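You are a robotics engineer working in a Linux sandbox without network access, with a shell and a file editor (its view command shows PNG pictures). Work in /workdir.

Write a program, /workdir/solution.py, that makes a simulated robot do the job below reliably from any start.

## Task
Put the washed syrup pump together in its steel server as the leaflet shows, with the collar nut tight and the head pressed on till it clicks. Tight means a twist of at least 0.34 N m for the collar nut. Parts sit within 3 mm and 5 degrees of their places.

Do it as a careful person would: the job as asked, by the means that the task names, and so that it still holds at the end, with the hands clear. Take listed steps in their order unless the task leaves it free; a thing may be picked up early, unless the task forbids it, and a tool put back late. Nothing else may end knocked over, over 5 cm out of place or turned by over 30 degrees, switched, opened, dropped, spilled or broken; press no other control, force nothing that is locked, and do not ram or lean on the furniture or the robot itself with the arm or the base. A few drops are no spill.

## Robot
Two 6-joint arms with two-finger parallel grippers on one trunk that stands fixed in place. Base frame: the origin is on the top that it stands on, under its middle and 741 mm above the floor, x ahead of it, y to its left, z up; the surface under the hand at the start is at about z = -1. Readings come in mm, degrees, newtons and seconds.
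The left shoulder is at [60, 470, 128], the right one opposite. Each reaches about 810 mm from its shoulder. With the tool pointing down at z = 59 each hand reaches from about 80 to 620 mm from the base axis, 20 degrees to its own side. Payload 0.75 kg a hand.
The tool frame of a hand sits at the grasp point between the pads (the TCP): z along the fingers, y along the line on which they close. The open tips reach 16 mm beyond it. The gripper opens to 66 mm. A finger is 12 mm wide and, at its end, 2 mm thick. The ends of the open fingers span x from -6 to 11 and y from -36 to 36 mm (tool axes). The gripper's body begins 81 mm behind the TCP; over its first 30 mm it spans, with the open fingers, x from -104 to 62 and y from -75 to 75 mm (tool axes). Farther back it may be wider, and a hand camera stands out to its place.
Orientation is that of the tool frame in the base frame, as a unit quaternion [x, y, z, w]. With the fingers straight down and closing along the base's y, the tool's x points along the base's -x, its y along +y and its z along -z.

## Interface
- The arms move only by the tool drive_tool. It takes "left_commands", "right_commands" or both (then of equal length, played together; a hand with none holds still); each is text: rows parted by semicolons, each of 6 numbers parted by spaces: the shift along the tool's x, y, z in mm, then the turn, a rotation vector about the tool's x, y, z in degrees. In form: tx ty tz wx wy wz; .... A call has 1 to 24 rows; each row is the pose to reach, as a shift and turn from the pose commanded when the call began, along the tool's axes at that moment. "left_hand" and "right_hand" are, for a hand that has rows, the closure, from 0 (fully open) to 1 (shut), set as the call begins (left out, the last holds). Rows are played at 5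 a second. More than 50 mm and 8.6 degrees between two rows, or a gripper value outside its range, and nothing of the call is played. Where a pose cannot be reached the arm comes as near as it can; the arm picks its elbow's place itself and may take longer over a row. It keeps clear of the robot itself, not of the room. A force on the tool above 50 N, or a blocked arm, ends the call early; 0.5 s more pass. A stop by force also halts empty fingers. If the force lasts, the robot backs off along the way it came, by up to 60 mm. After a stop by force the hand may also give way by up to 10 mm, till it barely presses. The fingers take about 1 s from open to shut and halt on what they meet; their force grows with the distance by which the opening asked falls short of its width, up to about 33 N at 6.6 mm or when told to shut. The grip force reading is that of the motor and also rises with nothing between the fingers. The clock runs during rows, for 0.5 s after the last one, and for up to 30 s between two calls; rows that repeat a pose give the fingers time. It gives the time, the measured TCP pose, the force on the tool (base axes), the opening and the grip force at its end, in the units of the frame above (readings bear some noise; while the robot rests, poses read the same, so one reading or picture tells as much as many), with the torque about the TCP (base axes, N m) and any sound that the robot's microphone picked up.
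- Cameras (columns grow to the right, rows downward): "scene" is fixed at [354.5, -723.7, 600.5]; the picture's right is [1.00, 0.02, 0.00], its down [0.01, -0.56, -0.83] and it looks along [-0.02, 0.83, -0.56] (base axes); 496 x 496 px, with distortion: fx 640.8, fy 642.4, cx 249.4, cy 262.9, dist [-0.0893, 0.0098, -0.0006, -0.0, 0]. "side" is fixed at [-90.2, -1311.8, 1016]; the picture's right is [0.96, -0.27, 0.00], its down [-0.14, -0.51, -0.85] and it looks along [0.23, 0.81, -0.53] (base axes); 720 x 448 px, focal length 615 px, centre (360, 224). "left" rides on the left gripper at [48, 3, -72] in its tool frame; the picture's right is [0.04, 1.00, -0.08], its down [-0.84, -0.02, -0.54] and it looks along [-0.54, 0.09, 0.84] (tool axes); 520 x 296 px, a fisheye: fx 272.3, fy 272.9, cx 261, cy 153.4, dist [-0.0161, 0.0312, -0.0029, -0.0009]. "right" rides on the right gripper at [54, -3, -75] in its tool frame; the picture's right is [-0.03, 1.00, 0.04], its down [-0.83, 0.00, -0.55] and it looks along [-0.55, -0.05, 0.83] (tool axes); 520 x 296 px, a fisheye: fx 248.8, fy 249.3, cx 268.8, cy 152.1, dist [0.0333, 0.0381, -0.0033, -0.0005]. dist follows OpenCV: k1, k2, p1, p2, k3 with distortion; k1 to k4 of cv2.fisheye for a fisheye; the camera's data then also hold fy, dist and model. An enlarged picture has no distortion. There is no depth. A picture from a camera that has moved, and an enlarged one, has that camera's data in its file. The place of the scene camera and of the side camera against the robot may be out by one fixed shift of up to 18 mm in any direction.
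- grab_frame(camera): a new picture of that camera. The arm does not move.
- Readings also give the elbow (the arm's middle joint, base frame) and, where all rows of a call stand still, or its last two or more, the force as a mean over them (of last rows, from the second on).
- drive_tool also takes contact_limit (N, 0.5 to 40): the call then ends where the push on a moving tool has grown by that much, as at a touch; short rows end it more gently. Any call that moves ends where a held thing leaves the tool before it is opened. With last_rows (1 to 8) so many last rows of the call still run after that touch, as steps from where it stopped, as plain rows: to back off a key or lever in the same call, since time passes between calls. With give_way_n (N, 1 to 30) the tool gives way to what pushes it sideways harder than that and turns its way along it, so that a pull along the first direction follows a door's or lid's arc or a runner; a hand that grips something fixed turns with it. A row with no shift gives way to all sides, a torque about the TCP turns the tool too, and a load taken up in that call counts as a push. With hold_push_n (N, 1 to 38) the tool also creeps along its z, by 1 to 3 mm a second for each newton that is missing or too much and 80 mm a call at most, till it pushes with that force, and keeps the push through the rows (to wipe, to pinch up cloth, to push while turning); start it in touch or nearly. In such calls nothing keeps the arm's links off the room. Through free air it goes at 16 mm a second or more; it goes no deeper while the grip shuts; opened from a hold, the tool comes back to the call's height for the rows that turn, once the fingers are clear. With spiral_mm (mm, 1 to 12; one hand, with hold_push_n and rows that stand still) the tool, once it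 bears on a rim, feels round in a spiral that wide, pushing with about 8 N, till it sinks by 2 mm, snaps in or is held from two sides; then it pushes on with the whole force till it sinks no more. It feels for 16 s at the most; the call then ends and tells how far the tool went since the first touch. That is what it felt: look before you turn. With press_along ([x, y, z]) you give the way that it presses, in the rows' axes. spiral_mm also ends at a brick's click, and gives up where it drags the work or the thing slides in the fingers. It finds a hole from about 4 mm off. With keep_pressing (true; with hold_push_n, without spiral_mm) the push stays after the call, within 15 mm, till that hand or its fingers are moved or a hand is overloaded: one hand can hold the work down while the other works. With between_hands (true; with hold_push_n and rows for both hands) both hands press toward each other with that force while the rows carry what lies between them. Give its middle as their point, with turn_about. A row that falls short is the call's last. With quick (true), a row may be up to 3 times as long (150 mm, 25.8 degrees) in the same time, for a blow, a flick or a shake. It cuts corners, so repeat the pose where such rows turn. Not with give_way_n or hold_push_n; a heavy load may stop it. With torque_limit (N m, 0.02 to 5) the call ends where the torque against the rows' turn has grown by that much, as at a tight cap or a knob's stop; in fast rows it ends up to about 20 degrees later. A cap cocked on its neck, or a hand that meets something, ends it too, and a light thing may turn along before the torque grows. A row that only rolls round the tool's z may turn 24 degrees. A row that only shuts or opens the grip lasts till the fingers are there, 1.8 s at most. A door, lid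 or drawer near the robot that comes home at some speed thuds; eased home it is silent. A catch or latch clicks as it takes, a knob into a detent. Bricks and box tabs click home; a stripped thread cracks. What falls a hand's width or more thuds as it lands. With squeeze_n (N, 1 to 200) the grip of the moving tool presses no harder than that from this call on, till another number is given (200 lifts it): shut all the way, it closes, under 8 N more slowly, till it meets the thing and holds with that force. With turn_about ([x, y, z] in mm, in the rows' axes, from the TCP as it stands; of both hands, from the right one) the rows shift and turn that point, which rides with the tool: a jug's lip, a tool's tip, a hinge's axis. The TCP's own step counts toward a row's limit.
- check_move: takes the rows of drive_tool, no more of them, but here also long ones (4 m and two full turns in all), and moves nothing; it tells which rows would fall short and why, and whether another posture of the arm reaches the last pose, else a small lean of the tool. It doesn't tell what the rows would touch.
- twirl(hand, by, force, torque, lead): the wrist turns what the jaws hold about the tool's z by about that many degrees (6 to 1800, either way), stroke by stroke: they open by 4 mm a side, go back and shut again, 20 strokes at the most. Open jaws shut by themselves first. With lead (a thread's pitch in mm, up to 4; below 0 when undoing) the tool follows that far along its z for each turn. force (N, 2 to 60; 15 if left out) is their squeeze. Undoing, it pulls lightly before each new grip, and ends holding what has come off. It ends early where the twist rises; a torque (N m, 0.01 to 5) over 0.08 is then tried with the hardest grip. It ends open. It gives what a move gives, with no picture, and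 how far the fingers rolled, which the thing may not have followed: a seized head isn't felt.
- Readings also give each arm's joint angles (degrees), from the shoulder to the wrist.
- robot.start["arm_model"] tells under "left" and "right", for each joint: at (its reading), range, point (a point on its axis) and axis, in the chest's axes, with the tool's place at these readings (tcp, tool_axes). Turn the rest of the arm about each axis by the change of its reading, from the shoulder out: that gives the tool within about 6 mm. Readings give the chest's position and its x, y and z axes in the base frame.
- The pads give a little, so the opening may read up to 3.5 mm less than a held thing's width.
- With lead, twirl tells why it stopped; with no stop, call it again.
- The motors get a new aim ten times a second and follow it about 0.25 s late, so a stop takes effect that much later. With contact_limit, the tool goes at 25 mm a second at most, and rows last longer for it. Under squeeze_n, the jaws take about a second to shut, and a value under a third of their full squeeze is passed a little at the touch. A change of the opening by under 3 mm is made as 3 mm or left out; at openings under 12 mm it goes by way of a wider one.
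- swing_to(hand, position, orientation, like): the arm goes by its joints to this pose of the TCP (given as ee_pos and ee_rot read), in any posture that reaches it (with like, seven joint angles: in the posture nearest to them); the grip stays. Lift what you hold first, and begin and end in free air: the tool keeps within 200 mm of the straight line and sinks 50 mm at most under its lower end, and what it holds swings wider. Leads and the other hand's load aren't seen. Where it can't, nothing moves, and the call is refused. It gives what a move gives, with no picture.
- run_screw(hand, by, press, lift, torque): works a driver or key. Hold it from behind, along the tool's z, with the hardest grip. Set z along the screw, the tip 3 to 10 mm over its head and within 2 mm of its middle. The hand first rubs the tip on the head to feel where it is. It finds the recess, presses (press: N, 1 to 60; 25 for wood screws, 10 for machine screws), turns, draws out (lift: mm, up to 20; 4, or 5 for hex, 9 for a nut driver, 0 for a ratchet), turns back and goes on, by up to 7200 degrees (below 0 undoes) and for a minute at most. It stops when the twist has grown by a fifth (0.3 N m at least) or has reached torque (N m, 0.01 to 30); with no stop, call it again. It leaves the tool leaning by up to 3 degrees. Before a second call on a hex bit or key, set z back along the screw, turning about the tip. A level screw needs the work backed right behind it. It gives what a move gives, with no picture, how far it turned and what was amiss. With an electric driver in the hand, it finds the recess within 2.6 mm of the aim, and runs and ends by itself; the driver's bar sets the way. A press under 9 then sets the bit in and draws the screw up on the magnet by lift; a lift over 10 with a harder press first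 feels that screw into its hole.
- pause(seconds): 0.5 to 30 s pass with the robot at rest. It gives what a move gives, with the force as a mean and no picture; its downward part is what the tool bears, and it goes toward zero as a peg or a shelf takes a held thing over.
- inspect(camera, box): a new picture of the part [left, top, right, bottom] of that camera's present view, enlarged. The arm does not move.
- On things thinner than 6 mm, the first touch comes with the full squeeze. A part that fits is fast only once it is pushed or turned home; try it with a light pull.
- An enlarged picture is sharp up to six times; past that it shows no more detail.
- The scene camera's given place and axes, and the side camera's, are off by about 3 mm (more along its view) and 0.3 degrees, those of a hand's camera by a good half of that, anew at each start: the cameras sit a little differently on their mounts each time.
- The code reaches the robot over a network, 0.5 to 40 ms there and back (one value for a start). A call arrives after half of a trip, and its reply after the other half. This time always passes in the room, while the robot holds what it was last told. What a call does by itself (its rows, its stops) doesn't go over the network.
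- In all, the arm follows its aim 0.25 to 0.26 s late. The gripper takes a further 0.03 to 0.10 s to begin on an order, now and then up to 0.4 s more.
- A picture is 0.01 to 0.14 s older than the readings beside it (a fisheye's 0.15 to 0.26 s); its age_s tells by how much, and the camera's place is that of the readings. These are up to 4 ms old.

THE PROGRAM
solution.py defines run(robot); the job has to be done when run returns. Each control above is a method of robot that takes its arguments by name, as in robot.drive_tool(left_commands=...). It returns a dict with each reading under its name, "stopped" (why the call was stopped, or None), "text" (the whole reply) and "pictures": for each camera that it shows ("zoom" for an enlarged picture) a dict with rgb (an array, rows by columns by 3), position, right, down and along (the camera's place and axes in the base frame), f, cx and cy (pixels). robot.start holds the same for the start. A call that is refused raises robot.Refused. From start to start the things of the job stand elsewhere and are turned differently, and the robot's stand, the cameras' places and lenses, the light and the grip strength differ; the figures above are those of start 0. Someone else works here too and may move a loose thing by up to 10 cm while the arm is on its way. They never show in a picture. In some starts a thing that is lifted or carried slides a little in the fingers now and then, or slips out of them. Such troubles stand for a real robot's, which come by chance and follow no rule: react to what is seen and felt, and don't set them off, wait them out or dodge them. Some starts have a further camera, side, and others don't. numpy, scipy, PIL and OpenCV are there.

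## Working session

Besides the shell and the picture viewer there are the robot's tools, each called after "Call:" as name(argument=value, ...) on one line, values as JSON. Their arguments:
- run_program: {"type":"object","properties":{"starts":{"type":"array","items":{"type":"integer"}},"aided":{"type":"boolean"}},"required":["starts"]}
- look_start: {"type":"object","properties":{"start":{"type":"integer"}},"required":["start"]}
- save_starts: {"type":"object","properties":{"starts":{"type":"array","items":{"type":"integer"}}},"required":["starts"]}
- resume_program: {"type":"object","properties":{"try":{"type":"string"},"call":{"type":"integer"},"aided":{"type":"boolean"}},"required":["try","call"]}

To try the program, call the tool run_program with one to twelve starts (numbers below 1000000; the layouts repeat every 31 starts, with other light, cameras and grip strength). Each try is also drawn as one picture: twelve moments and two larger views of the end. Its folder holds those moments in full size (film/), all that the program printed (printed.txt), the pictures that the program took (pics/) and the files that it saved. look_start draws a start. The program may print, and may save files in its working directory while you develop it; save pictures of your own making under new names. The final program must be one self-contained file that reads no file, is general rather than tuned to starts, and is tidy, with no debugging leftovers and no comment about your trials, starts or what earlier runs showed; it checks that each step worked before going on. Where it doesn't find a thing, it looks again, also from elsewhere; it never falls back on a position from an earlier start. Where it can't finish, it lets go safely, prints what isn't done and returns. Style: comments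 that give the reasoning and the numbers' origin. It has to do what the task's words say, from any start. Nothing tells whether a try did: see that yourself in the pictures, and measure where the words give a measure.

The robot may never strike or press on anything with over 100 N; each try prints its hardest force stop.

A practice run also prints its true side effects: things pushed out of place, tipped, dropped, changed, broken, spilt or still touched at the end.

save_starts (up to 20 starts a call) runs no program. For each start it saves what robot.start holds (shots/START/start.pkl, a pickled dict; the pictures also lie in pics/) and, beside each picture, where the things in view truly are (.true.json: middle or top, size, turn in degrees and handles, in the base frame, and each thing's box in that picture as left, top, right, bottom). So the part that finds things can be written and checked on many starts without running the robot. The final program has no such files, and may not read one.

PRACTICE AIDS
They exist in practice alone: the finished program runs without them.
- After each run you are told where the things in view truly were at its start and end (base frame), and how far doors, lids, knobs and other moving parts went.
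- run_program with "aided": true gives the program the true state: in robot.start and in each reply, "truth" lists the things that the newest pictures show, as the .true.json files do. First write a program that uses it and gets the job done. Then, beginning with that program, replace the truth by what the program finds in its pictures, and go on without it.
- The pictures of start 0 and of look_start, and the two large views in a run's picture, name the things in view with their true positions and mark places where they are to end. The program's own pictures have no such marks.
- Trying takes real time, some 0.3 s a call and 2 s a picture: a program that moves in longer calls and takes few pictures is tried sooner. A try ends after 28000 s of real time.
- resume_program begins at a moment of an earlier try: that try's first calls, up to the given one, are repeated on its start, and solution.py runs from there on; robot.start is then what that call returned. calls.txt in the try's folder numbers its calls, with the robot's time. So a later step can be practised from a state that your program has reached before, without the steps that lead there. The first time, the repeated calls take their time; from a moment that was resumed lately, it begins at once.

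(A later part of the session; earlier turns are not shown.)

View /workdir/m.png

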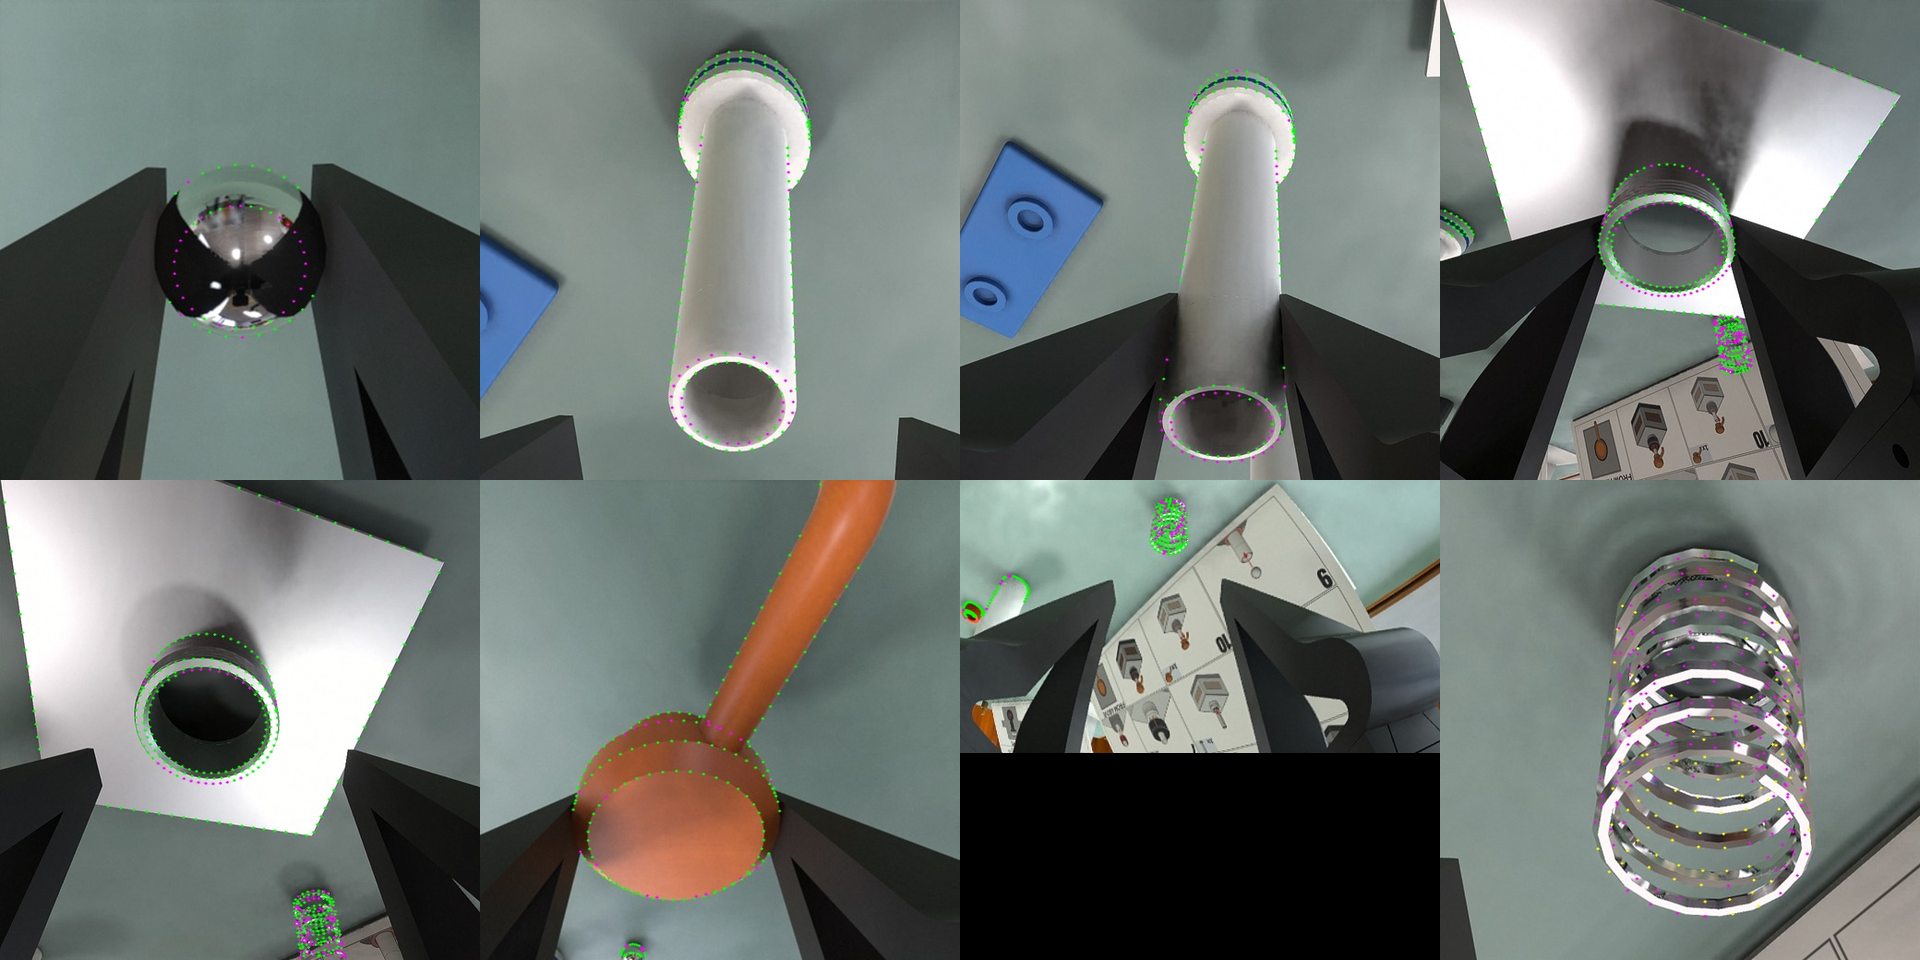

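```bash
cd /workdir && ls && wc -l src/*.py && cat src/p1_base.py src/p2_shapes.py
```

```text
__pycache__
build.py
core.py
devtail.py
dv.py
e1.py
e2.py
e3.py
geo.pkl
geo0.py
lib0.py
m.png
m0.png
m10.png
m2.png
m3.png
mont.py
pics
plot.py
poses.pkl
runs
shots
solution.py
src
start0
t1.py
t10.py
t11.py
t12.py
t2.py
t3.py
t4.py
t5.py
t6.py
t7.py
t8.py
t9.py
tune.py
  251 src/p1_base.py
  217 src/p2_shapes.py
  262 src/p3_filter.py
  127 src/p4_arms.py
  262 src/p5_plan.py
  105 src/p7_job.py
 1224 total
"""Assemble the syrup pump in its server, in the leaflet's order.

The arms read their pose some millimetres and degrees wrong, while the parts fit with under a
millimetre of play. So one Kalman filter holds the parts' places together with the errors of
arms and cameras, and every picture corrects it by laying the parts' known outlines on the
picture's edges. Moves are planned against that map and servoed joint by joint.

Units are mm, degrees and newtons. A pose is a 4 x 4 matrix in the base frame.
"""
import itertools

import cv2
import numpy as np
from scipy.ndimage import map_coordinates
from scipy.spatial import ConvexHull
from scipy.spatial.transform import Rotation

HANDS = ("left", "right")
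UP = np.array([0.0, 0.0, 1.0])
norm = np.linalg.norm


class Trouble(Exception):
    """A step did not work out. The caller looks again and retries, or gives up."""


# ---------------------------------------------------------------------------------------------
# Geometry
# ---------------------------------------------------------------------------------------------

def rot_y(angle):
    c, s = np.cos(np.radians(angle)), np.sin(np.radians(angle))
    return np.array([[c, 0, s], [0, 1, 0], [-s, 0, c]])


def rot_z(angle):
    c, s = np.cos(np.radians(angle)), np.sin(np.radians(angle))
    return np.array([[c, -s, 0], [s, c, 0], [0, 0, 1]])


def turn(vector):
    """Rotation matrix of a rotation vector."""
    return cv2.Rodrigues(np.radians(np.asarray(vector, float)))[0]


def turn_of(matrix):
    """Rotation vector of a rotation matrix."""
    return np.degrees(Rotation.from_matrix(matrix[:3, :3]).as_rotvec())


def frame(rotation=np.eye(3), position=(0, 0, 0)):
    pose = np.eye(4)
    pose[:3, :3], pose[:3, 3] = rotation, position
    return pose


def inverse(pose):
    return frame(pose[:3, :3].T, -pose[:3, :3].T @ pose[:3, 3])


def apply(pose, points):
    return np.asarray(points, float) @ pose[:3, :3].T + pose[:3, 3]


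def shifted(pose, shift):
    return frame(pose[:3, :3], pose[:3, 3] + shift)


def nudged(pose, step):
    """The pose shifted by step[:3] and turned about its own origin by step[3:6]."""
    return frame(turn(step[3:6]) @ pose[:3, :3], pose[:3, 3] + step[:3])


def step_between(start, end):
    """The step for which nudged(start, step) is end."""
    return np.r_[end[:3, 3] - start[:3, 3], turn_of(end[:3, :3] @ start[:3, :3].T)]


def unit(vectors):
    return vectors / (norm(vectors, axis=-1, keepdims=True) + 1e-12)


def heading(vector):
    return np.degrees(np.arctan2(vector[1], vector[0]))


def wrap(angle, period=360):
    return (angle + period / 2) % period - period / 2


def tilt_of(pose):
    return np.degrees(np.arccos(np.clip(pose[2, 2], -1, 1)))


def circle(radius, z=0.0, count=24):
    angle = np.arange(count) * 2 * np.pi / count
    return np.c_[radius * np.cos(angle), radius * np.sin(angle), np.full(count, z)]


def pointing_down(yaw, lean=0.0):
    """Tool axes with a level closing line. The camera looks toward the heading yaw, and the
    fingers swing that way by lean."""
    return rot_z(yaw) @ rot_y(180 - lean)


# ---------------------------------------------------------------------------------------------
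# Arm kinematics (lengths and ranges as in robot.start["arm_model"])
# ---------------------------------------------------------------------------------------------

SHOULDER = {"left": np.array([60.0, 470.0, 128.0]), "right": np.array([60.0, -470.0, 128.0])}
UPPER_ARM, FOREARM, WRIST_TO_TCP = np.array([60.0, 0.0, 300.0]), 300.0, 199.8
UPPER_ARM_SKEW = np.degrees(np.arctan2(UPPER_ARM[0], UPPER_ARM[2]))
# The ranges, less room for the friction lead. The elbow also keeps off its stretched pose
# (11 degrees) and the wrist off its straight one, where small shifts need large turns.
JOINT_LOW = np.array([-170, -98, 24, -120, 15, -170])
JOINT_HIGH = np.array([170, 65, 165, 120, 121, 170])


def arm_points(hand, q):
    """Elbow, wrist and tool pose at the joint angles q, counted as for the right arm."""
    axes = rot_z(q[0]) @ rot_y(q[1])
    elbow = SHOULDER[hand] + axes @ UPPER_ARM
    axes = axes @ rot_y(q[2])
    wrist = elbow + FOREARM * axes[:, 2]
    axes = axes @ rot_z(q[3]) @ rot_y(q[4]) @ rot_z(q[5])
    return elbow, wrist, frame(axes, wrist + WRIST_TO_TCP * axes[:, 2])


def forward(hand, q):
    return arm_points(hand, q)[2]


def joints_for(hand, pose):
    """Joint angles with the elbow up and the wrist bent down; beyond reach, the stretched arm."""
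    wrist = pose[:3, 3] - WRIST_TO_TCP * pose[:3, 2] - SHOULDER[hand]
    upper = norm(UPPER_ARM)
    cosine = np.clip((wrist @ wrist - upper ** 2 - FOREARM ** 2) / (2 * upper * FOREARM), -1, 1)
    bend = np.arccos(cosine)
    slope = np.arctan2(norm(wrist[:2]), wrist[2]) - np.arctan2(FOREARM * np.sin(bend),
                                                               upper + FOREARM * cosine)
    waist = heading(wrist)
    shoulder, elbow = np.degrees(slope) - UPPER_ARM_SKEW, np.degrees(bend) + UPPER_ARM_SKEW
    rest = (rot_z(waist) @ rot_y(shoulder + elbow)).T @ pose[:3, :3]
    return np.array([waist, shoulder, elbow, heading(rest[:, 2]), tilt_of(rest),
                     heading((-rest[2, 0], rest[2, 1]))])


def in_range(q, spare=0.0):
    return bool(np.all(q > JOINT_LOW + spare) and np.all(q < JOINT_HIGH - spare))


def read_pose(reply, hand):
    return frame(Rotation.from_quat(reply[hand + "_ee_rot"]).as_matrix(), reply[hand + "_ee_pos"])


# ---------------------------------------------------------------------------------------------
# Pictures
# ---------------------------------------------------------------------------------------------

class Picture:
    """One picture with its lens, and its edges sorted by direction."""

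    DIRECTIONS = 8

    def __init__(self, camera, data):
        self.camera, self.data, self.rgb = camera, data, np.asarray(data["rgb"])
        axes = np.array([data["right"], data["down"], data["along"]]).T
        self.given = frame(Rotation.from_matrix(axes).as_matrix(), data["position"])
        self.size = np.array(self.rgb.shape[1::-1])
        # Lifting the dark tones gives the black nut's edges as much weight as the white parts'.
        self.smooth = cv2.GaussianBlur(255 * (self.rgb.astype(np.float32) / 255) ** 0.75, (0, 0), 0.8)
        self._edges = self._distances = None

    def project(self, points):
        """Pixels of points in the camera's frame; those behind it land far outside."""
        x, y, z = np.moveaxis(points, -1, 0)
        data = self.data
        if data.get("model") == "fisheye":
            radius = np.hypot(x, y) + 1e-9
            angle = np.arctan2(radius, z)
            gain = angle * np.polyval([*data["dist"][::-1], 1], np.minimum(angle, 1.4) ** 2) / radius
            a, b = x * gain, y * gain
        else:
            a, b = x / np.maximum(z, 1), y / np.maximum(z, 1)
            if data.get("dist") is not None:
                k1, k2, p1, p2, k3 = data["dist"]
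                r2 = np.minimum(a * a + b * b, 1)
                gain = 1 + r2 * (k1 + r2 * (k2 + r2 * k3))
                a, b = (a * gain + 2 * p1 * a * b + p2 * (r2 + 2 * a * a),
                        b * gain + p1 * (r2 + 2 * b * b) + 2 * p2 * a * b)
        pixels = np.stack([data["f"] * a + data["cx"], data.get("fy", data["f"]) * b + data["cy"]], -1)
        return np.where(z[..., None] > 1, pixels - 0.5, -1e4)   # cx, cy count from the first pixel's corner

    def holds(self, pixels, border=3):
        return np.all((pixels >= border) & (pixels <= self.size - 1 - border), axis=-1)

    def lookup(self, layer, pixels):
        """Values of a picture-sized array at the nearest pixels."""
        at = np.clip(np.rint(pixels), 0, self.size - 1).astype(np.int32)
        return layer[at[..., 1], at[..., 0]]

    def normals(self, points, tangents):
        along = self.project(points + 0.05 * tangents) - self.project(points)
        return unit(along[:, ::-1] * (1, -1))

    @property
    def edges(self):
        """Canny edges of the strongest colour channel: mask, direction, least slope that counts."""
        if self._edges is None:
            dx, dy = (cv2.Sobel(self.smooth, cv2.CV_32F, *order) for order in ((1, 0), (0, 1)))
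            channel = np.argmax(dx * dx + dy * dy, axis=2)[..., None]
            dx, dy = (np.take_along_axis(d, channel, 2)[..., 0] for d in (dx, dy))
            # Most of a picture is plain, so a low percentile of the slope measures its grain.
            least = max(14.0, 2.6 * np.percentile(np.hypot(dx, dy), 25))
            mask = cv2.Canny(dx.astype(np.int16), dy.astype(np.int16), least, 2 * least, L2gradient=True)
            self._edges = mask > 0, np.degrees(np.arctan2(dy, dx)), least / 8   # Sobel's gain is 8
        return self._edges

    def edge_distance(self, pixels, normals):
        """Distance from each pixel to the nearest edge that runs about the same way."""
        sector = 180 / self.DIRECTIONS
        if self._distances is None:
            mask, direction, _ = self.edges
            self._distances = np.stack([
                cv2.distanceTransform(np.uint8(~(mask & (abs(wrap(direction - k * sector, 180)) < sector))),
                                      cv2.DIST_L2, 3) for k in range(self.DIRECTIONS)], -1)
        layer = np.rint(heading(normals.T) / sector).astype(int) % self.DIRECTIONS
        at = np.clip(np.rint(pixels), 0, self.size - 1).astype(np.int32)
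        return self._distances[at[..., 1], at[..., 0], layer]

    def nearest_edge(self, pixels, normals, reach):
        """Offset along each normal to the likeliest edge within reach, and whether there is one."""
        offsets = np.arange(-reach - 1.5, reach + 1.51, 0.5)
        line = (pixels[:, None] + offsets[:, None] * normals[:, None]).astype(np.float32)
        side = (normals[:, None, ::-1] * (1, -1)).astype(np.float32)

        def colours(at):
            return cv2.remap(self.smooth, at, None, cv2.INTER_LINEAR, borderMode=cv2.BORDER_REPLICATE)

        before, on, after = colours(line - side), colours(line), colours(line + side)
        mean = (before + on + after) / 3
        slope = abs(mean[:, 4:] - mean[:, :-4]).max(axis=2) / 2
        askew = abs(after - before)[:, 2:-2].max(axis=2) / 2
        offsets, middle = offsets[3:-3], slope[:, 1:-1]
        peak = ((middle > slope[:, :-2]) & (middle >= slope[:, 2:]) & (middle > self.edges[2])
                & (askew[:, 1:-1] < 0.6 * middle))
        merit = peak * middle ** 0.4 * np.exp(-(offsets / reach) ** 2)
        row, best = np.arange(len(pixels)), merit.argmax(axis=1)
        a, b, c = (slope[row, best + k] for k in range(3))
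        fraction = np.clip(0.5 * (a - c) / np.minimum(a - 2 * b + c, -1e-6), -1, 1)
        return offsets[best] + 0.5 * fraction, merit[row, best] > 0


# ---------------------------------------------------------------------------------------------
# Shapes. Sizes were measured in enlarged pictures; the whole pump shares one scale factor,
# which the filter finds anew. A part's origin is the middle of its foot, z its axis.
# ---------------------------------------------------------------------------------------------

class Shape:
    """What a part looks like and what room it takes.

    rings (radius, z), squares (half width, z) and lines (polylines) are its sharp edges.
    rods (start, end, radius) are round walls, whose outline depends on the eye.
    tubes (inner radius, outer radius, bottom, top) and boxes (the same in half widths) are solid.
    """

    SPACING = 2.5   # between edge samples
    SKIN = 0.3      # solids shrink by this, so that they do not hide their own edges

    def __init__(self, rings=(), squares=(), lines=(), rods=(), tubes=(), boxes=(), period=0):
        self.rods = [(np.array(a, float), np.array(b, float), r) for a, b, r in rods]
        self.tubes, self.boxes = tubes, boxes
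        self.period = period   # the turn about z that leaves its looks unchanged; 0: any
        self.height = max(solid[3] for solid in (*tubes, *boxes))
        self.radius = max([t[1] for t in tubes] + [b[1] * 2 ** 0.5 for b in boxes])
        self.curves = []
        for radius, z in rings:
            points = circle(radius, z, max(28, int(2 * np.pi * radius / self.SPACING)))
            self.curves.append((points, unit(np.cross(UP, points))))
        sides = [[rot_z(a) @ (w, -w, z), rot_z(a) @ (w, w, z)]
                 for w, z in squares for a in range(0, 360, 90)]
        for line in (*sides, *lines):
            pieces = [self.along(a, b) for a, b in itertools.pairwise(np.array(line, float))]
            self.curves.append(tuple(np.vstack(column) for column in zip(*pieces)))
        self.skin = self.outer_points()

    def along(self, start, end):
        count = int(np.clip(norm(end - start) / self.SPACING, 1, 22))
        points = start + (np.arange(count)[:, None] + 0.5) / count * (end - start)
        return points, np.tile(unit(end - start), (count, 1))

    def outer_points(self):
        points = [circle(r, z, 16) for _, r, low, high in self.tubes
                  for z in np.linspace(low, high, int((high - low) / 12) + 2)]
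        for _, w, low, high in self.boxes:
            for z, angle in itertools.product((low, high), range(0, 360, 90)):
                points.append(np.linspace((w, -w, z), (w, w, z), 9) @ rot_z(angle).T)
        points += [np.linspace(a, b, 6) + (0, 0, dz) for a, b, r in self.slanted_rods() for dz in (-r, r)]
        return np.vstack(points)

    def slanted_rods(self):
        return [rod for rod in self.rods if norm((rod[1] - rod[0])[:2]) > 0]

    def outlines(self, eye):
        for start, end, radius in self.rods:
            axis = unit(end - start)
            toward = eye - start - axis * (axis @ (eye - start))
            cosine = radius / max(norm(toward), 1e-6)
            if cosine < 0.9:
                for side in (1, -1):
                    out = cosine * unit(toward) + side * np.sqrt(1 - cosine ** 2) * np.cross(axis, unit(toward))
                    yield self.along(start + radius * out, end + radius * out)

    def edges(self, eye):
        """Points, tangents and curve numbers of the edges that an eye (in its frame) can see."""
        curves = [*self.curves, *self.outlines(eye)]
        points, tangents = (np.vstack(column) for column in zip(*curves))
        numbers = np.concatenate([np.full(len(c[0]), k) for k, c in enumerate(curves)])
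        seen = ~self.hides(eye, points, self.SKIN)
        return points[seen], tangents[seen], numbers[seen]

    def hides(self, eye, points, shrink):
        """Whether the line from each point to the eye passes through the solids."""
        ray = eye - points
        ray[abs(ray) < 1e-6] = 1e-6
        hidden = np.zeros(len(points), bool)
        for square, solids in ((False, self.tubes), (True, self.boxes)):
            for inner, outer, low, high in solids:
                ends = (np.array([[low + shrink], [high - shrink]]) - points[:, 2]) / ray[:, 2]
                enter, leave = np.clip(ends.min(0), 0, 1), np.clip(ends.max(0), 0, 1)
                farthest = np.maximum(*(norm((points + t[:, None] * ray)[:, :2], np.inf if square else 2, 1)
                                        for t in (enter, leave)))
                if square:
                    walls = ((outer - shrink) * np.array([[[-1]], [[1]]]) - points[:, :2]) / ray[:, :2]
                    crosses = np.maximum(enter, walls.min(0).max(1)) < np.minimum(leave, walls.max(0).min(1))
                else:
                    nearest = np.clip(-(points * ray)[:, :2].sum(1) / (ray[:, :2] ** 2).sum(1), enter, leave)
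                    crosses = norm((points + nearest[:, None] * ray)[:, :2], axis=1) < outer - shrink
                hidden |= (enter < leave) & crosses & (farthest > inner + shrink)
        return hidden

    def distance(self, points):
        """Distance from points to the part, with its bores taken as filled."""
        gaps = []
        for order, solids in ((2, self.tubes), (np.inf, self.boxes)):
            radial = norm(points[:, :2], order, 1)
            for _, outer, low, high in solids:
                side, end = radial - outer, np.maximum(low - points[:, 2], points[:, 2] - high)
                gaps.append(np.where((side > 0) & (end > 0), np.hypot(side, end), np.maximum(side, end)))
        for start, end, radius in self.slanted_rods():
            share = np.clip((points - start) @ (end - start) / norm(end - start) ** 2, 0, 1)
            gaps.append(norm(points - start - share[:, None] * (end - start), axis=1) - radius)
        return np.min(gaps, axis=0)


class Ball(Shape):
    """A mirror ball. Its rim reflects the table and is faint; the horizon in it is plain to see."""

    def __init__(self, radius):
        super().__init__(tubes=[(0, radius, 0, 2 * radius)])

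    def edges(self, eye):
        middle = self.radius * UP
        view = unit(eye - middle)
        across = unit(np.cross(view, (0.31, 0.95, 0.02)))
        ring = circle(1, 0, 32)
        sine = self.radius / norm(eye - middle)
        rim = sine * view + np.sqrt(1 - sine ** 2) * (ring[:, :1] * across + ring[:, 1:2] * np.cross(view, across))
        horizon = unit(view + ring)
        tangents = [unit(np.roll(n, -1, 0) - np.roll(n, 1, 0)) for n in (rim, horizon)]
        return middle + self.radius * np.vstack([rim, horizon]), np.vstack(tangents), np.repeat([0, 1], 32)


class Coil(Shape):
    """A right-handed spring whose ends lie flat. Its edges are the two sides of its wire."""

    def __init__(self, radius, wire, height, turns, flat):
        super().__init__(tubes=[(radius - wire, radius + wire, 0, height)], period=360)
        wound = np.linspace(0, turns, 22 * turns)
        self.wire = wire
        self.path = np.c_[radius * np.cos(2 * np.pi * wound), radius * np.sin(2 * np.pi * wound),
                          np.interp(wound, [flat, turns - flat], [wire + 0.5, height - wire - 1])]

    def edges(self, eye):
        tangents = unit(np.gradient(self.path, axis=0))
        side = self.wire * unit(np.cross(tangents, eye - self.path))
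        quarters = np.arange(2 * len(side)) * 4 // (2 * len(side))
        return np.vstack([self.path + side, self.path - side]), np.vstack([tangents] * 2), quarters


def wall(radius, low, high):
    return (0, 0, low), (0, 0, high), radius


SHAPES = {
    "server": Shape(
        squares=[(60.6, 97.8), (48.3, 97.8), (47.0, 96.1)],
        lines=[[(x, y, 20), (x, y, 97.8)] for x in (-60.6, 60.6) for y in (-60.6, 60.6)],
        boxes=[(47.0, 60.6, 0, 96.1), (48.3, 60.6, 90, 97.8)], period=90),
    "lid": Shape(
        squares=[(57.6, 10.0)], rings=[(21.55, 29.7), (19.3, 29.7), (18.0, 28.4), (21.7, 10.1)],
        rods=[wall(21.75, 10.5, 28)], tubes=[(18.0, 21.6, 0, 28.4), (19.3, 21.55, 20, 29.7)],
        boxes=[(15, 57.6, 7, 10.0), (15, 46.3, 0, 8)], period=90),
    "cylinder": Shape(
        rings=[(21.5, 99.8), (15.6, 99.8), (14.1, 98.4), (21.5, 91.2), (17.65, 0)],
        rods=[wall(17.65, 1, 90), wall(21.5, 91.2, 99.8)],
        tubes=[(14.1, 17.65, 0, 95), (14.1, 21.5, 91.2, 98.4), (15.6, 21.5, 95, 99.8)]),
    "ball": Ball(6.35),
    "spring": Coil(11.2, 0.9, 43.0, turns=7, flat=0.63),
    "plunger": Shape(
        rings=[(8.4, 101.8), (7.0, 101.8), (13.75, 11.9), (13.7, 0.5), (13.75, 4.8), (13.75, 7.2)],
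        rods=[wall(8.9, 13, 100.5), wall(13.75, 1, 11.9)],
        tubes=[(7.0, 8.9, 10, 101.0), (7.0, 8.4, 90, 101.8), (0, 13.75, 0, 11.9)]),
    "nut": Shape(
        rings=[(27.2, 22.4), (9.4, 22.4), (27.25, 0)], rods=[wall(27.5, 0, 22.4)],
        tubes=[(9.4, 27.2, 0, 22.4)]),
    "ring": Shape(
        rings=[(14.6, 13.6), (10.3, 13.6), (9.3, 12.65), (14.6, 0)], rods=[wall(14.6, 0, 13.6)],
        tubes=[(9.3, 14.6, 0, 12.65), (10.3, 14.6, 9, 13.6)]),
    # The spout points along the head's x.
    "head": Shape(
        rings=[(18.55, 29.3), (22.5, 25.4), (22.5, 17.5), (15.65, 0)],
        rods=[wall(22.5, 17.5, 25.4), wall(15.65, 0, 14), ((23, 0, 20.5), (56, 0, 20.5), 4.85),
              ((62.8, 0, 16), (66.9, 0, 7), 4.85)],
        tubes=[(0, 15.65, 0, 18), (0, 22.5, 17.5, 25.4), (0, 18.55, 20, 29.3)], period=360),
}

# The gripper in tool axes, measured in pictures from the side. A finger is a wedge; each row
# is one cut through it: z, x from and to, and y from and to beyond half the opening.
FINGER = np.array([(16.5, -1.4, 8.7, 0.0, 1.2), (-31, -17.9, 21.0, 4.4, 22.0),
                   (-47, -24.0, 30.0, 6.5, 26.0), (-70, -24.0, 30.0, 8.0, 27.0)])
# The three edges of a fingertip that stand out against the table in the hand's own camera.
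FINGER_OUTLINE = np.array([[(-1.4, -0.1, 16.5), (-11.2, 2.55, -11.5)], [(-1.4, -0.1, 16.5), (8.7, -0.1, 16.5)],
                           [(8.7, 0.8, 16.5), (14.05, 13.95, -11.5)]])
PAD_X = 3.5        # the middle of the fingertips
TIP_Z = FINGER[0, 0]
FULL_OPENING = 66.0
# Rail, hand camera, the bracket opposite to it and the wrist, by their opposite corners.
GRIPPER_BLOCKS = [((-18, -74, -96), (22, 74, -70)), ((20, -13, -95), (67, 13, -66)),
                  ((-112, -26, -142), (-30, 26, -96)), ((-36, -30, -200), (22, 30, -96))]


def finger_corners(opening, side):
    """Corners of each cut through one finger, in order round the cut."""
    return np.array([[(x, side * (opening / 2 + y), z) for x, y in ((x0, y0), (x1, y0), (x1, y1), (x0, y1))]
                     for z, x0, x1, y0, y1 in FINGER])


def fingers_hide(eye, points, opening, margin=0.8):
    """Whether the line from each point to the eye (in tool axes) passes through a finger."""
    hidden = np.zeros(len(points), bool)
    for side in (1, -1):
        for low, high in itertools.pairwise(finger_corners(opening, side)):
            planes = ConvexHull(np.vstack([low, high]), qhull_options="QJ").equations
            outside = points @ planes[:, :3].T + planes[:, 3] - margin
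            rate = (eye - points) @ planes[:, :3].T
            crossing = -outside / np.where(abs(rate) < 1e-9, 1e-9, rate)
            enter = np.where(rate < 0, crossing, 0).max(axis=1)
            leave = np.where(rate >= 0, crossing, 1).min(axis=1)
            hidden |= np.maximum(enter, 0) < np.minimum(leave, 1)
    return hidden


def finger_edges(opening):
    """The fingertips' outline, like Shape.edges."""
    ends = np.vstack([(FINGER_OUTLINE + (0, opening / 2, 0)) * (1, side, 1) for side in (1, -1)])
    points = np.vstack([np.linspace(a, b, 18)[1:-1] for a, b in ends])
    return points, unit(ends[:, 1] - ends[:, 0]).repeat(16, axis=0), np.arange(len(ends)).repeat(16)
```

```bash
cd /workdir && cat src/p3_filter.py src/p4_arms.py
```

```text
# ---------------------------------------------------------------------------------------------
# The filter: where everything is, and how wrong the arms and cameras read
# ---------------------------------------------------------------------------------------------

PARTS = ("server", "lid", "cylinder", "inlet ball", "spring", "plunger", "nut", "ring",
         "outlet ball", "head")   # in the leaflet's order


def shape_of(name):
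    return SHAPES[name.split()[-1]]


class Fit:
    """How well a part's outline lay on a picture: the share of its samples that met an edge."""

    def __init__(self, share=0.0, samples=0, surprise=0.0, state=None, spread=None):
        self.share, self.samples, self.surprise = share, samples, surprise
        self.state, self.spread = state, spread

    def __bool__(self):
        # Among the leaflet's print a wrong outline still meets edges with a third of its samples.
        return bool(self.samples >= 20 and self.share >= 0.45 and self.surprise < 5)


class Scene:
    """An extended Kalman filter over small corrections to all poses."""

    # Standard deviations. Those of the cameras and arms follow the task's description.
    ARM_DOUBT = {"joints": [0.8, 1, 1, 3, 3, 3], "sag": [0.8] * 3, "base": [7] * 3 + [0.4] * 3,
                 "tip": [2.5] * 3, "local": [0.7] * 3 + [0.15] * 3, "mount": [1.3] * 3 + [0.2] * 3}
    LOCAL_RANGE = 150.0   # travel after which the unexplained rest of an arm's error is new

    def __init__(self, start):
        doubts = {"scale": [0.025], "table": [6.0], "scene": [9] * 3 + [0.3] * 3, "side": [9] * 3 + [0.3] * 3}
        doubts.update({(hand, key): doubt for hand in HANDS for key, doubt in self.ARM_DOUBT.items()})
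        doubts.update({name: [0] * 6 for name in PARTS})
        ends = np.cumsum([len(doubt) for doubt in doubts.values()])
        self.slot = {key: np.arange(end - len(doubt), end) for (key, doubt), end in zip(doubts.items(), ends)}
        self.state = np.zeros(ends[-1])
        self.state[self.slot["scale"]], self.state[self.slot["table"]] = 0.985, -4.0
        self.spread = np.diag(np.concatenate(list(doubts.values())) ** 2.0)
        self.parent, self.nominal = {}, {}   # a part rests on "table", on a part, or is in a hand
        self.q = {hand: joints_for(hand, read_pose(start, hand)) for hand in HANDS}
        self.opening = {hand: start[hand + "_opening"] for hand in HANDS}
        self.mount = {hand: inverse(read_pose(start, hand)) @ Picture(hand, start["pictures"][hand]).given
                      for hand in HANDS}
        self.random = np.random.default_rng(0)

    # ----- poses -----

    def value(self, key, state=None):
        return (self.state if state is None else state)[self.slot[key]]

    @property
    def scale(self):
        return self.value("scale")[0]

    @property
    def table(self):
        return self.value("table")[0]

    def tool(self, hand, q=None, state=None):
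        """Where the tool truly is when the motors read q."""
        q = self.q[hand] if q is None else q
        joints, sag, base, tip, local = (self.value((hand, key), state)
                                         for key in ("joints", "sag", "base", "tip", "local"))
        true = q + joints
        levers = np.sin(np.radians([q[1] + UPPER_ARM_SKEW, q[1] + q[2], q[1] + q[2] + q[4]]))
        true[[1, 2, 4]] += sag * levers
        foot = frame(position=SHOULDER[hand])
        return nudged(nudged(foot, base) @ inverse(foot) @ forward(hand, true) @ frame(position=tip), local)

    def joints_at(self, hand, pose):
        """The motor readings at which the tool is truly at the pose."""
        read = pose
        for _ in range(3):
            q = joints_for(hand, read)
            read = forward(hand, q) @ inverse(self.tool(hand, q)) @ pose
        return joints_for(hand, read)

    def eye(self, picture, state=None):
        if picture.camera in HANDS:
            mount = nudged(self.mount[picture.camera], self.value((picture.camera, "mount"), state))
            return self.tool(picture.camera, state=state) @ mount
        return nudged(picture.given, self.value(picture.camera, state))

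    def relative(self, name, state=None):
        """A part's pose on its parent."""
        return nudged(self.nominal[name], self.value(name, state))

    def pose(self, name, state=None):
        if name in HANDS:
            return self.tool(name, state=state)
        pose, parent = self.relative(name, state), self.parent[name]
        if parent == "table":
            return shifted(pose, self.value("table", state) * UP)
        if parent not in HANDS:
            pose[:3, 3] *= self.value("scale", state)
        return self.pose(parent, state) @ pose

    def points(self, name, points):
        return apply(self.pose(name), self.scale * np.asarray(points, float))

    def held_by(self, hand):
        return next((name for name, parent in self.parent.items() if parent == hand), None)

    # ----- changes -----

    def put(self, name, parent, pose, doubt, pivot=(0, 0, 0)):
        """Place a part anew. Its doubts are shifts and turns about the pivot, in the parent's axes."""
        slot = self.slot[name]
        self.parent[name], self.nominal[name] = parent, pose
        self.state[slot] = self.spread[slot, :] = self.spread[:, slot] = 0
        self.loosen(name, doubt, pivot)

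    def loosen(self, name, doubt, pivot=(0, 0, 0)):
        modes = np.eye(6)
        lever = self.relative(name)[:3, :3] @ -np.asarray(pivot, float)
        modes[:3, 3:] = np.radians(np.cross(np.eye(3), lever).T)
        modes = modes * doubt
        if not shape_of(name).period:   # a round part's turn about its axis cannot be seen
            axis = self.relative(name)[:3, 2]
            modes[3:] -= np.outer(axis, axis @ modes[3:])
        self.spread[np.ix_(self.slot[name], self.slot[name])] += modes @ modes.T

    def forget(self, name):
        self.parent.pop(name, None)

    def moved(self, hand, q):
        """Take a new reading. The farther the arm went, the less its local error is known."""
        step = step_between(forward(hand, self.q[hand]), forward(hand, q))
        kept = np.exp(-(norm(step[:3]) + 2 * norm(step[3:]) + 0.3) / self.LOCAL_RANGE)
        slot = self.slot[hand, "local"]
        self.state[slot] *= kept
        self.spread[slot, :] *= kept
        self.spread[:, slot] *= kept
        self.spread[slot, slot] += (1 - kept ** 2) * np.square(self.ARM_DOUBT["local"])
        self.q[hand] = q

    # ----- pictures -----

    def in_camera(self, picture, name, state):
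        """Pose in the camera's frame and scale of a part, or of a hand's fingers."""
        scale = 1.0 if name in HANDS else self.value("scale", state)[0]
        return inverse(self.eye(picture, state)) @ self.pose(name, state), scale

    def sensitivity(self, picture, name):
        """How that pose (6 rows) and scale (1 row) change with the state."""
        owners, link = {"scale", "table", picture.camera}, name
        while link is not None:
            owners.add(link)
            link = self.parent.get(link)
        pose, scale = self.in_camera(picture, name, self.state)
        rows = np.zeros((7, len(self.state)))
        for key, slot in self.slot.items():
            if (key[0] if isinstance(key, tuple) else key) in owners:
                for index in slot:
                    state = self.state.copy()
                    state[index] += 1e-3
                    other, other_scale = self.in_camera(picture, name, state)
                    rows[:, index] = np.r_[step_between(pose, other), other_scale / scale - 1] / 1e-3
        return rows

    def hidden(self, picture, points, but=(), state=None):
        """Whether other parts or the camera's own fingers stand before points in the base frame."""
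        eye = self.eye(picture, state)[:3, 3]
        hidden = np.zeros(len(points), bool)
        for other in self.parent:
            if other not in but:
                back = inverse(self.pose(other, state))
                hidden |= shape_of(other).hides(apply(back, eye) / self.scale,
                                                apply(back, points) / self.scale, Shape.SKIN)
        if picture.camera in HANDS and picture.camera not in but:
            back = inverse(self.tool(picture.camera, state=state))
            hidden |= fingers_hide(apply(back, eye), apply(back, points), self.opening[picture.camera])
        return hidden

    def samples(self, picture, name, state):
        """The visible edge samples in the camera's frame: origin, points, normals, curve numbers."""
        pose, scale = self.in_camera(picture, name, state)
        if name in HANDS:
            points, tangents, curves = finger_edges(self.opening[name])
        else:
            points, tangents, curves = shape_of(name).edges(inverse(pose)[:3, 3] / scale)
        points = apply(pose, scale * points)
        seen = picture.holds(picture.project(points))
        seen[seen] = ~self.hidden(picture, apply(self.eye(picture, state), points[seen]), (name,), state)
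        points = points[seen]
        return pose[:3, 3], points, picture.normals(points, tangents[seen] @ pose[:3, :3].T), curves[seen]

    def coarse_step(self, picture, origin, points, normals, doubt):
        """The best of many poses drawn from the doubt, narrowed down round by round."""
        pick = self.random.permutation(len(points))[:130]
        points, normals = points[pick], normals[pick]
        values, vectors = np.linalg.eigh(doubt)
        root = vectors * np.sqrt(np.maximum(values, 0))
        # Order the modes by how far they move the outline, in pixels.
        _, reach, modes = np.linalg.svd(pixel_rates(picture, origin, points).reshape(-1, 7) @ root,
                                        full_matrices=False)
        reach, root = reach / np.sqrt(len(points)), root @ modes.T
        if reach[0] < 0.8:
            return np.zeros(7)
        tolerance = max(2.0, reach[0] / 6)
        draws = 1.4 * self.random.standard_normal((int(np.clip(150 * reach[0], 600, 5000)), 7))
        for _ in range(int(np.log(tolerance / 1.5) / np.log(1.5)) + 3):
            steps = draws @ root.T
            turns = Rotation.from_rotvec(steps[:, 3:6], degrees=True).as_matrix() * (1 + steps[:, 6, None, None])
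            pixels = picture.project((points - origin) @ turns.transpose(0, 2, 1) + origin + steps[:, None, :3])
            score = (np.exp(-0.5 * (picture.edge_distance(pixels, normals) / tolerance) ** 2).mean(axis=1)
                     - 0.004 * (draws ** 2).sum(axis=1))
            best = draws[np.argsort(-score)[:60]]
            jitter = np.minimum(0.5, 0.8 * tolerance / (reach + 1e-9))
            draws = np.vstack([best, best.repeat(20, axis=0) + jitter * self.random.standard_normal((1200, 7))])
            tolerance = max(1.3, tolerance / 1.5)
        return root @ best[0]

    def fit(self, picture, name):
        """Lay a part's outline on the picture, without changing the filter yet."""
        origin, points, normals, _ = self.samples(picture, name, self.state)
        if len(points) < 20:
            return Fit()
        rows = self.sensitivity(picture, name)
        cross = self.spread @ rows.T
        doubt = rows @ cross
        units = np.array([1, 1, 1, 1, 1, 1, 0.01])
        weight = np.linalg.inv(doubt + np.diag(1e-6 * units ** 2))
        state = self.state + cross @ weight @ self.coarse_step(picture, origin, points, normals, doubt)
        for reach in (4.0, 3.0, 2.5, 2.0, 2.0):
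            origin, points, normals, curves = self.samples(picture, name, state)
            if len(points) < 20:
                return Fit()
            offsets, found = picture.nearest_edge(picture.project(points), normals, reach)
            rates = np.einsum("ni,nik->nk", normals, pixel_rates(picture, origin, points))
            # A curve errs as a whole (0.4 px of blur, 0.12 mm of shape), so however many samples
            # it has, it counts as six at most.
            noise = np.hypot(0.4, 0.12 * picture.data["f"] / points[:, 2])
            weights = found * np.minimum(1, 6 / np.bincount(curves)[curves]) / noise ** 2
            weights = weights / (1 + (2.5 * offsets / reach) ** 2)
            information = rates.T @ (weights[:, None] * rates)
            gain = cross @ np.linalg.inv(np.eye(7) + information @ doubt)
            state = self.state + gain @ (rates.T @ (weights * offsets) + information @ rows @ (state - self.state))
        step = rows @ (state - self.state)
        spread = self.spread - gain @ information @ cross.T
        return Fit(np.mean(found & (abs(offsets) < 1.3)), len(points), np.sqrt(step @ weight @ step),
                   state, (spread + spread.T) / 2)

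    def see(self, picture, name):
        """Fit a part and, if its outline is there, learn from it."""
        fit = self.fit(picture, name)
        if fit:
            self.state, self.spread = fit.state, fit.spread
        return fit


def pixel_rates(picture, origin, points):
    """Pixel motion of points per mm of shift, degree of turn and unit of growth about the origin."""
    arms = points - origin
    motions = [*np.eye(3), *(np.radians(np.cross(axis, arms)) for axis in np.eye(3)), arms]
    pixels = picture.project(points)
    return np.stack([(picture.project(points + 1e-3 * motion) - pixels) / 1e-3 for motion in motions], -1)


# ---------------------------------------------------------------------------------------------
# Driving the soft arms
# ---------------------------------------------------------------------------------------------

def between(start, end, shift, angle):
    """Even poses on the straight way from start (left out) to end, with steps no larger than these."""
    step = step_between(start, end)
    count = max(1, int(np.ceil(max(norm(step[:3]) / shift, norm(step[3:]) / angle))))
    return [nudged(start, step * k / count) for k in range(1, count + 1)]


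class Arm:
    """One arm. Its joints stick, so each is commanded ahead of its goal by what it takes to slide."""

    # From commanded less read angles: half the width of each joint's dead band, and the scatter
    # of where it comes to rest after sliding on, or back.
    BAND = np.array([0.08, 0.75, 0.3, 0.12, 0.2, 0.18])
    SCATTER_ON = np.array([0.08, 0.12, 0.14, 0.14, 0.15, 0.18])
    SCATTER_BACK = np.array([0.11, 0.28, 0.2, 0.17, 0.2, 0.24])

    def __init__(self, robot, scene, hand):
        self.robot, self.scene, self.hand = robot, scene, hand
        self.bias, self.way = np.zeros((2, 6)), np.zeros(6)
        self.reply = robot.start
        self.command = forward(hand, self.q + self.lead(self.q, self.way))

    @property
    def q(self):
        return self.scene.q[self.hand]

    @property
    def pose(self):
        return self.scene.tool(self.hand)

    @property
    def opening(self):
        return self.scene.opening[self.hand]

    def lead(self, q, way):
        """Command less reading of joints that slide that way. Shoulder and elbow also sag."""
        load = np.sin(np.radians(q[1] + UPPER_ARM_SKEW))
        return (self.bias[0] + np.array([0, -0.75 - load, -0.4, 0, 0, 0])
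                + way * (self.bias[1] + self.BAND + np.array([0, 0.4 * load, 0, 0, 0, 0])))

    def note(self, reply):
        self.reply = reply
        for hand in HANDS:
            self.scene.opening[hand] = reply[hand + "_opening"]
            self.scene.moved(hand, joints_for(hand, read_pose(reply, hand)))

    def play(self, commands, **options):
        """Drive through these commanded poses. Tells why it was stopped, if it was."""
        for first in range(0, len(commands), 24):   # a call takes 24 rows
            back = inverse(self.command)
            rows = [np.r_[(back @ pose)[:3, 3], turn_of(back @ pose)] for pose in commands[first:first + 24]]
            text = "; ".join(" ".join(f"{value:.3f}" for value in row) for row in rows)
            self.note(self.robot.drive_tool(**{self.hand + "_commands": text}, **options))
            self.command = commands[first + len(rows) - 1]
            if self.reply["stopped"]:
                break
        return self.reply["stopped"]

    def follow(self, path, free=True, rest=3, **options):
        """Go through these joint readings, one a row. In free air, learn the friction from it.

        Some rows of rest follow, since the arm trails by 0.25 s and a picture is as old again.
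        """
        way, lead = self.way, joints_for(self.hand, self.command) - self.q
        commands, last, driven = [self.command], self.q, np.zeros(6, bool)
        for q in path:
            slides = abs(q - last) > 0.02
            way = np.where(slides, np.sign(q - last), way)
            lead = np.where(slides, self.lead(q, way), lead)
            last, driven = np.where(slides, q, last), driven | slides
            commands += between(commands[-1], forward(self.hand, last + lead), 48, 8.2)
        stopped = self.play(commands[1:] + commands[-1:] * rest, **options)
        if stopped:
            # The command then lies about where the tool got to, by a rule that is not told exactly.
            self.command = forward(self.hand, self.q + self.lead(self.q, way * 0.5))
        elif free:
            miss = driven * (last - self.q)
            widen = 0.15 * miss * way * (way * self.way < 0)
            self.bias = self.bias + [0.55 * miss - widen * way, widen]
        self.way = way
        return stopped

    def glide(self, goal, step=35, **options):
        """Move the tool straight to a true pose."""
        return self.follow([self.scene.joints_at(self.hand, pose) for pose in between(self.pose, goal, step, 7)],
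                           **options)

    def grip(self, opening, force=200):
        """Open or shut the fingers. They take a second, and up to 0.5 s to begin."""
        closure = float(np.clip(1 - opening / FULL_OPENING, 0, 1))
        self.play([self.command] * 5, squeeze_n=force, **{self.hand + "_hand": closure})

    def best_step(self, goal, point, slack):
        """Joint readings that bring a point of the tool nearest to where it is at the goal.

        Slack holds the errors in shift and turn that weigh the same. A joint that moves adds its
        scatter and one that rests adds none, so only those move that are worth it.
        """
        at = frame(position=point)
        now = self.pose @ at
        error = step_between(now, goal @ at) / slack
        rates = np.array([step_between(now, self.scene.tool(self.hand, self.q + 0.01 * one) @ at)
                          for one in np.eye(6)]).T / 0.01 / np.c_[slack]
        steps = []
        for moving in list(itertools.product((False, True), repeat=6))[1:]:
            step = np.linalg.lstsq(rates * moving, error, rcond=None)[0] * moving
            scatter = moving * np.where(step * self.way < 0, self.SCATTER_BACK, self.SCATTER_ON)
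            steps.append((norm(rates @ step - error) ** 2 + 0.5 * norm(rates * scatter) ** 2, step))
        return self.q + min(steps, key=lambda pair: pair[0])[1]

    def miss(self, goal, point):
        at = frame(position=point)
        return step_between(goal @ at, self.pose @ at)

    def settle(self, goal, point, slack, tries=8):
        """Inch to the goal until the point is within the slack. Tells whether it got there."""
        for _ in range(tries):
            if norm(self.miss(goal, point) / slack) < 1:
                return True
            self.follow([self.best_step(goal, point, slack)])
        return norm(self.miss(goal, point) / slack) < 1
```

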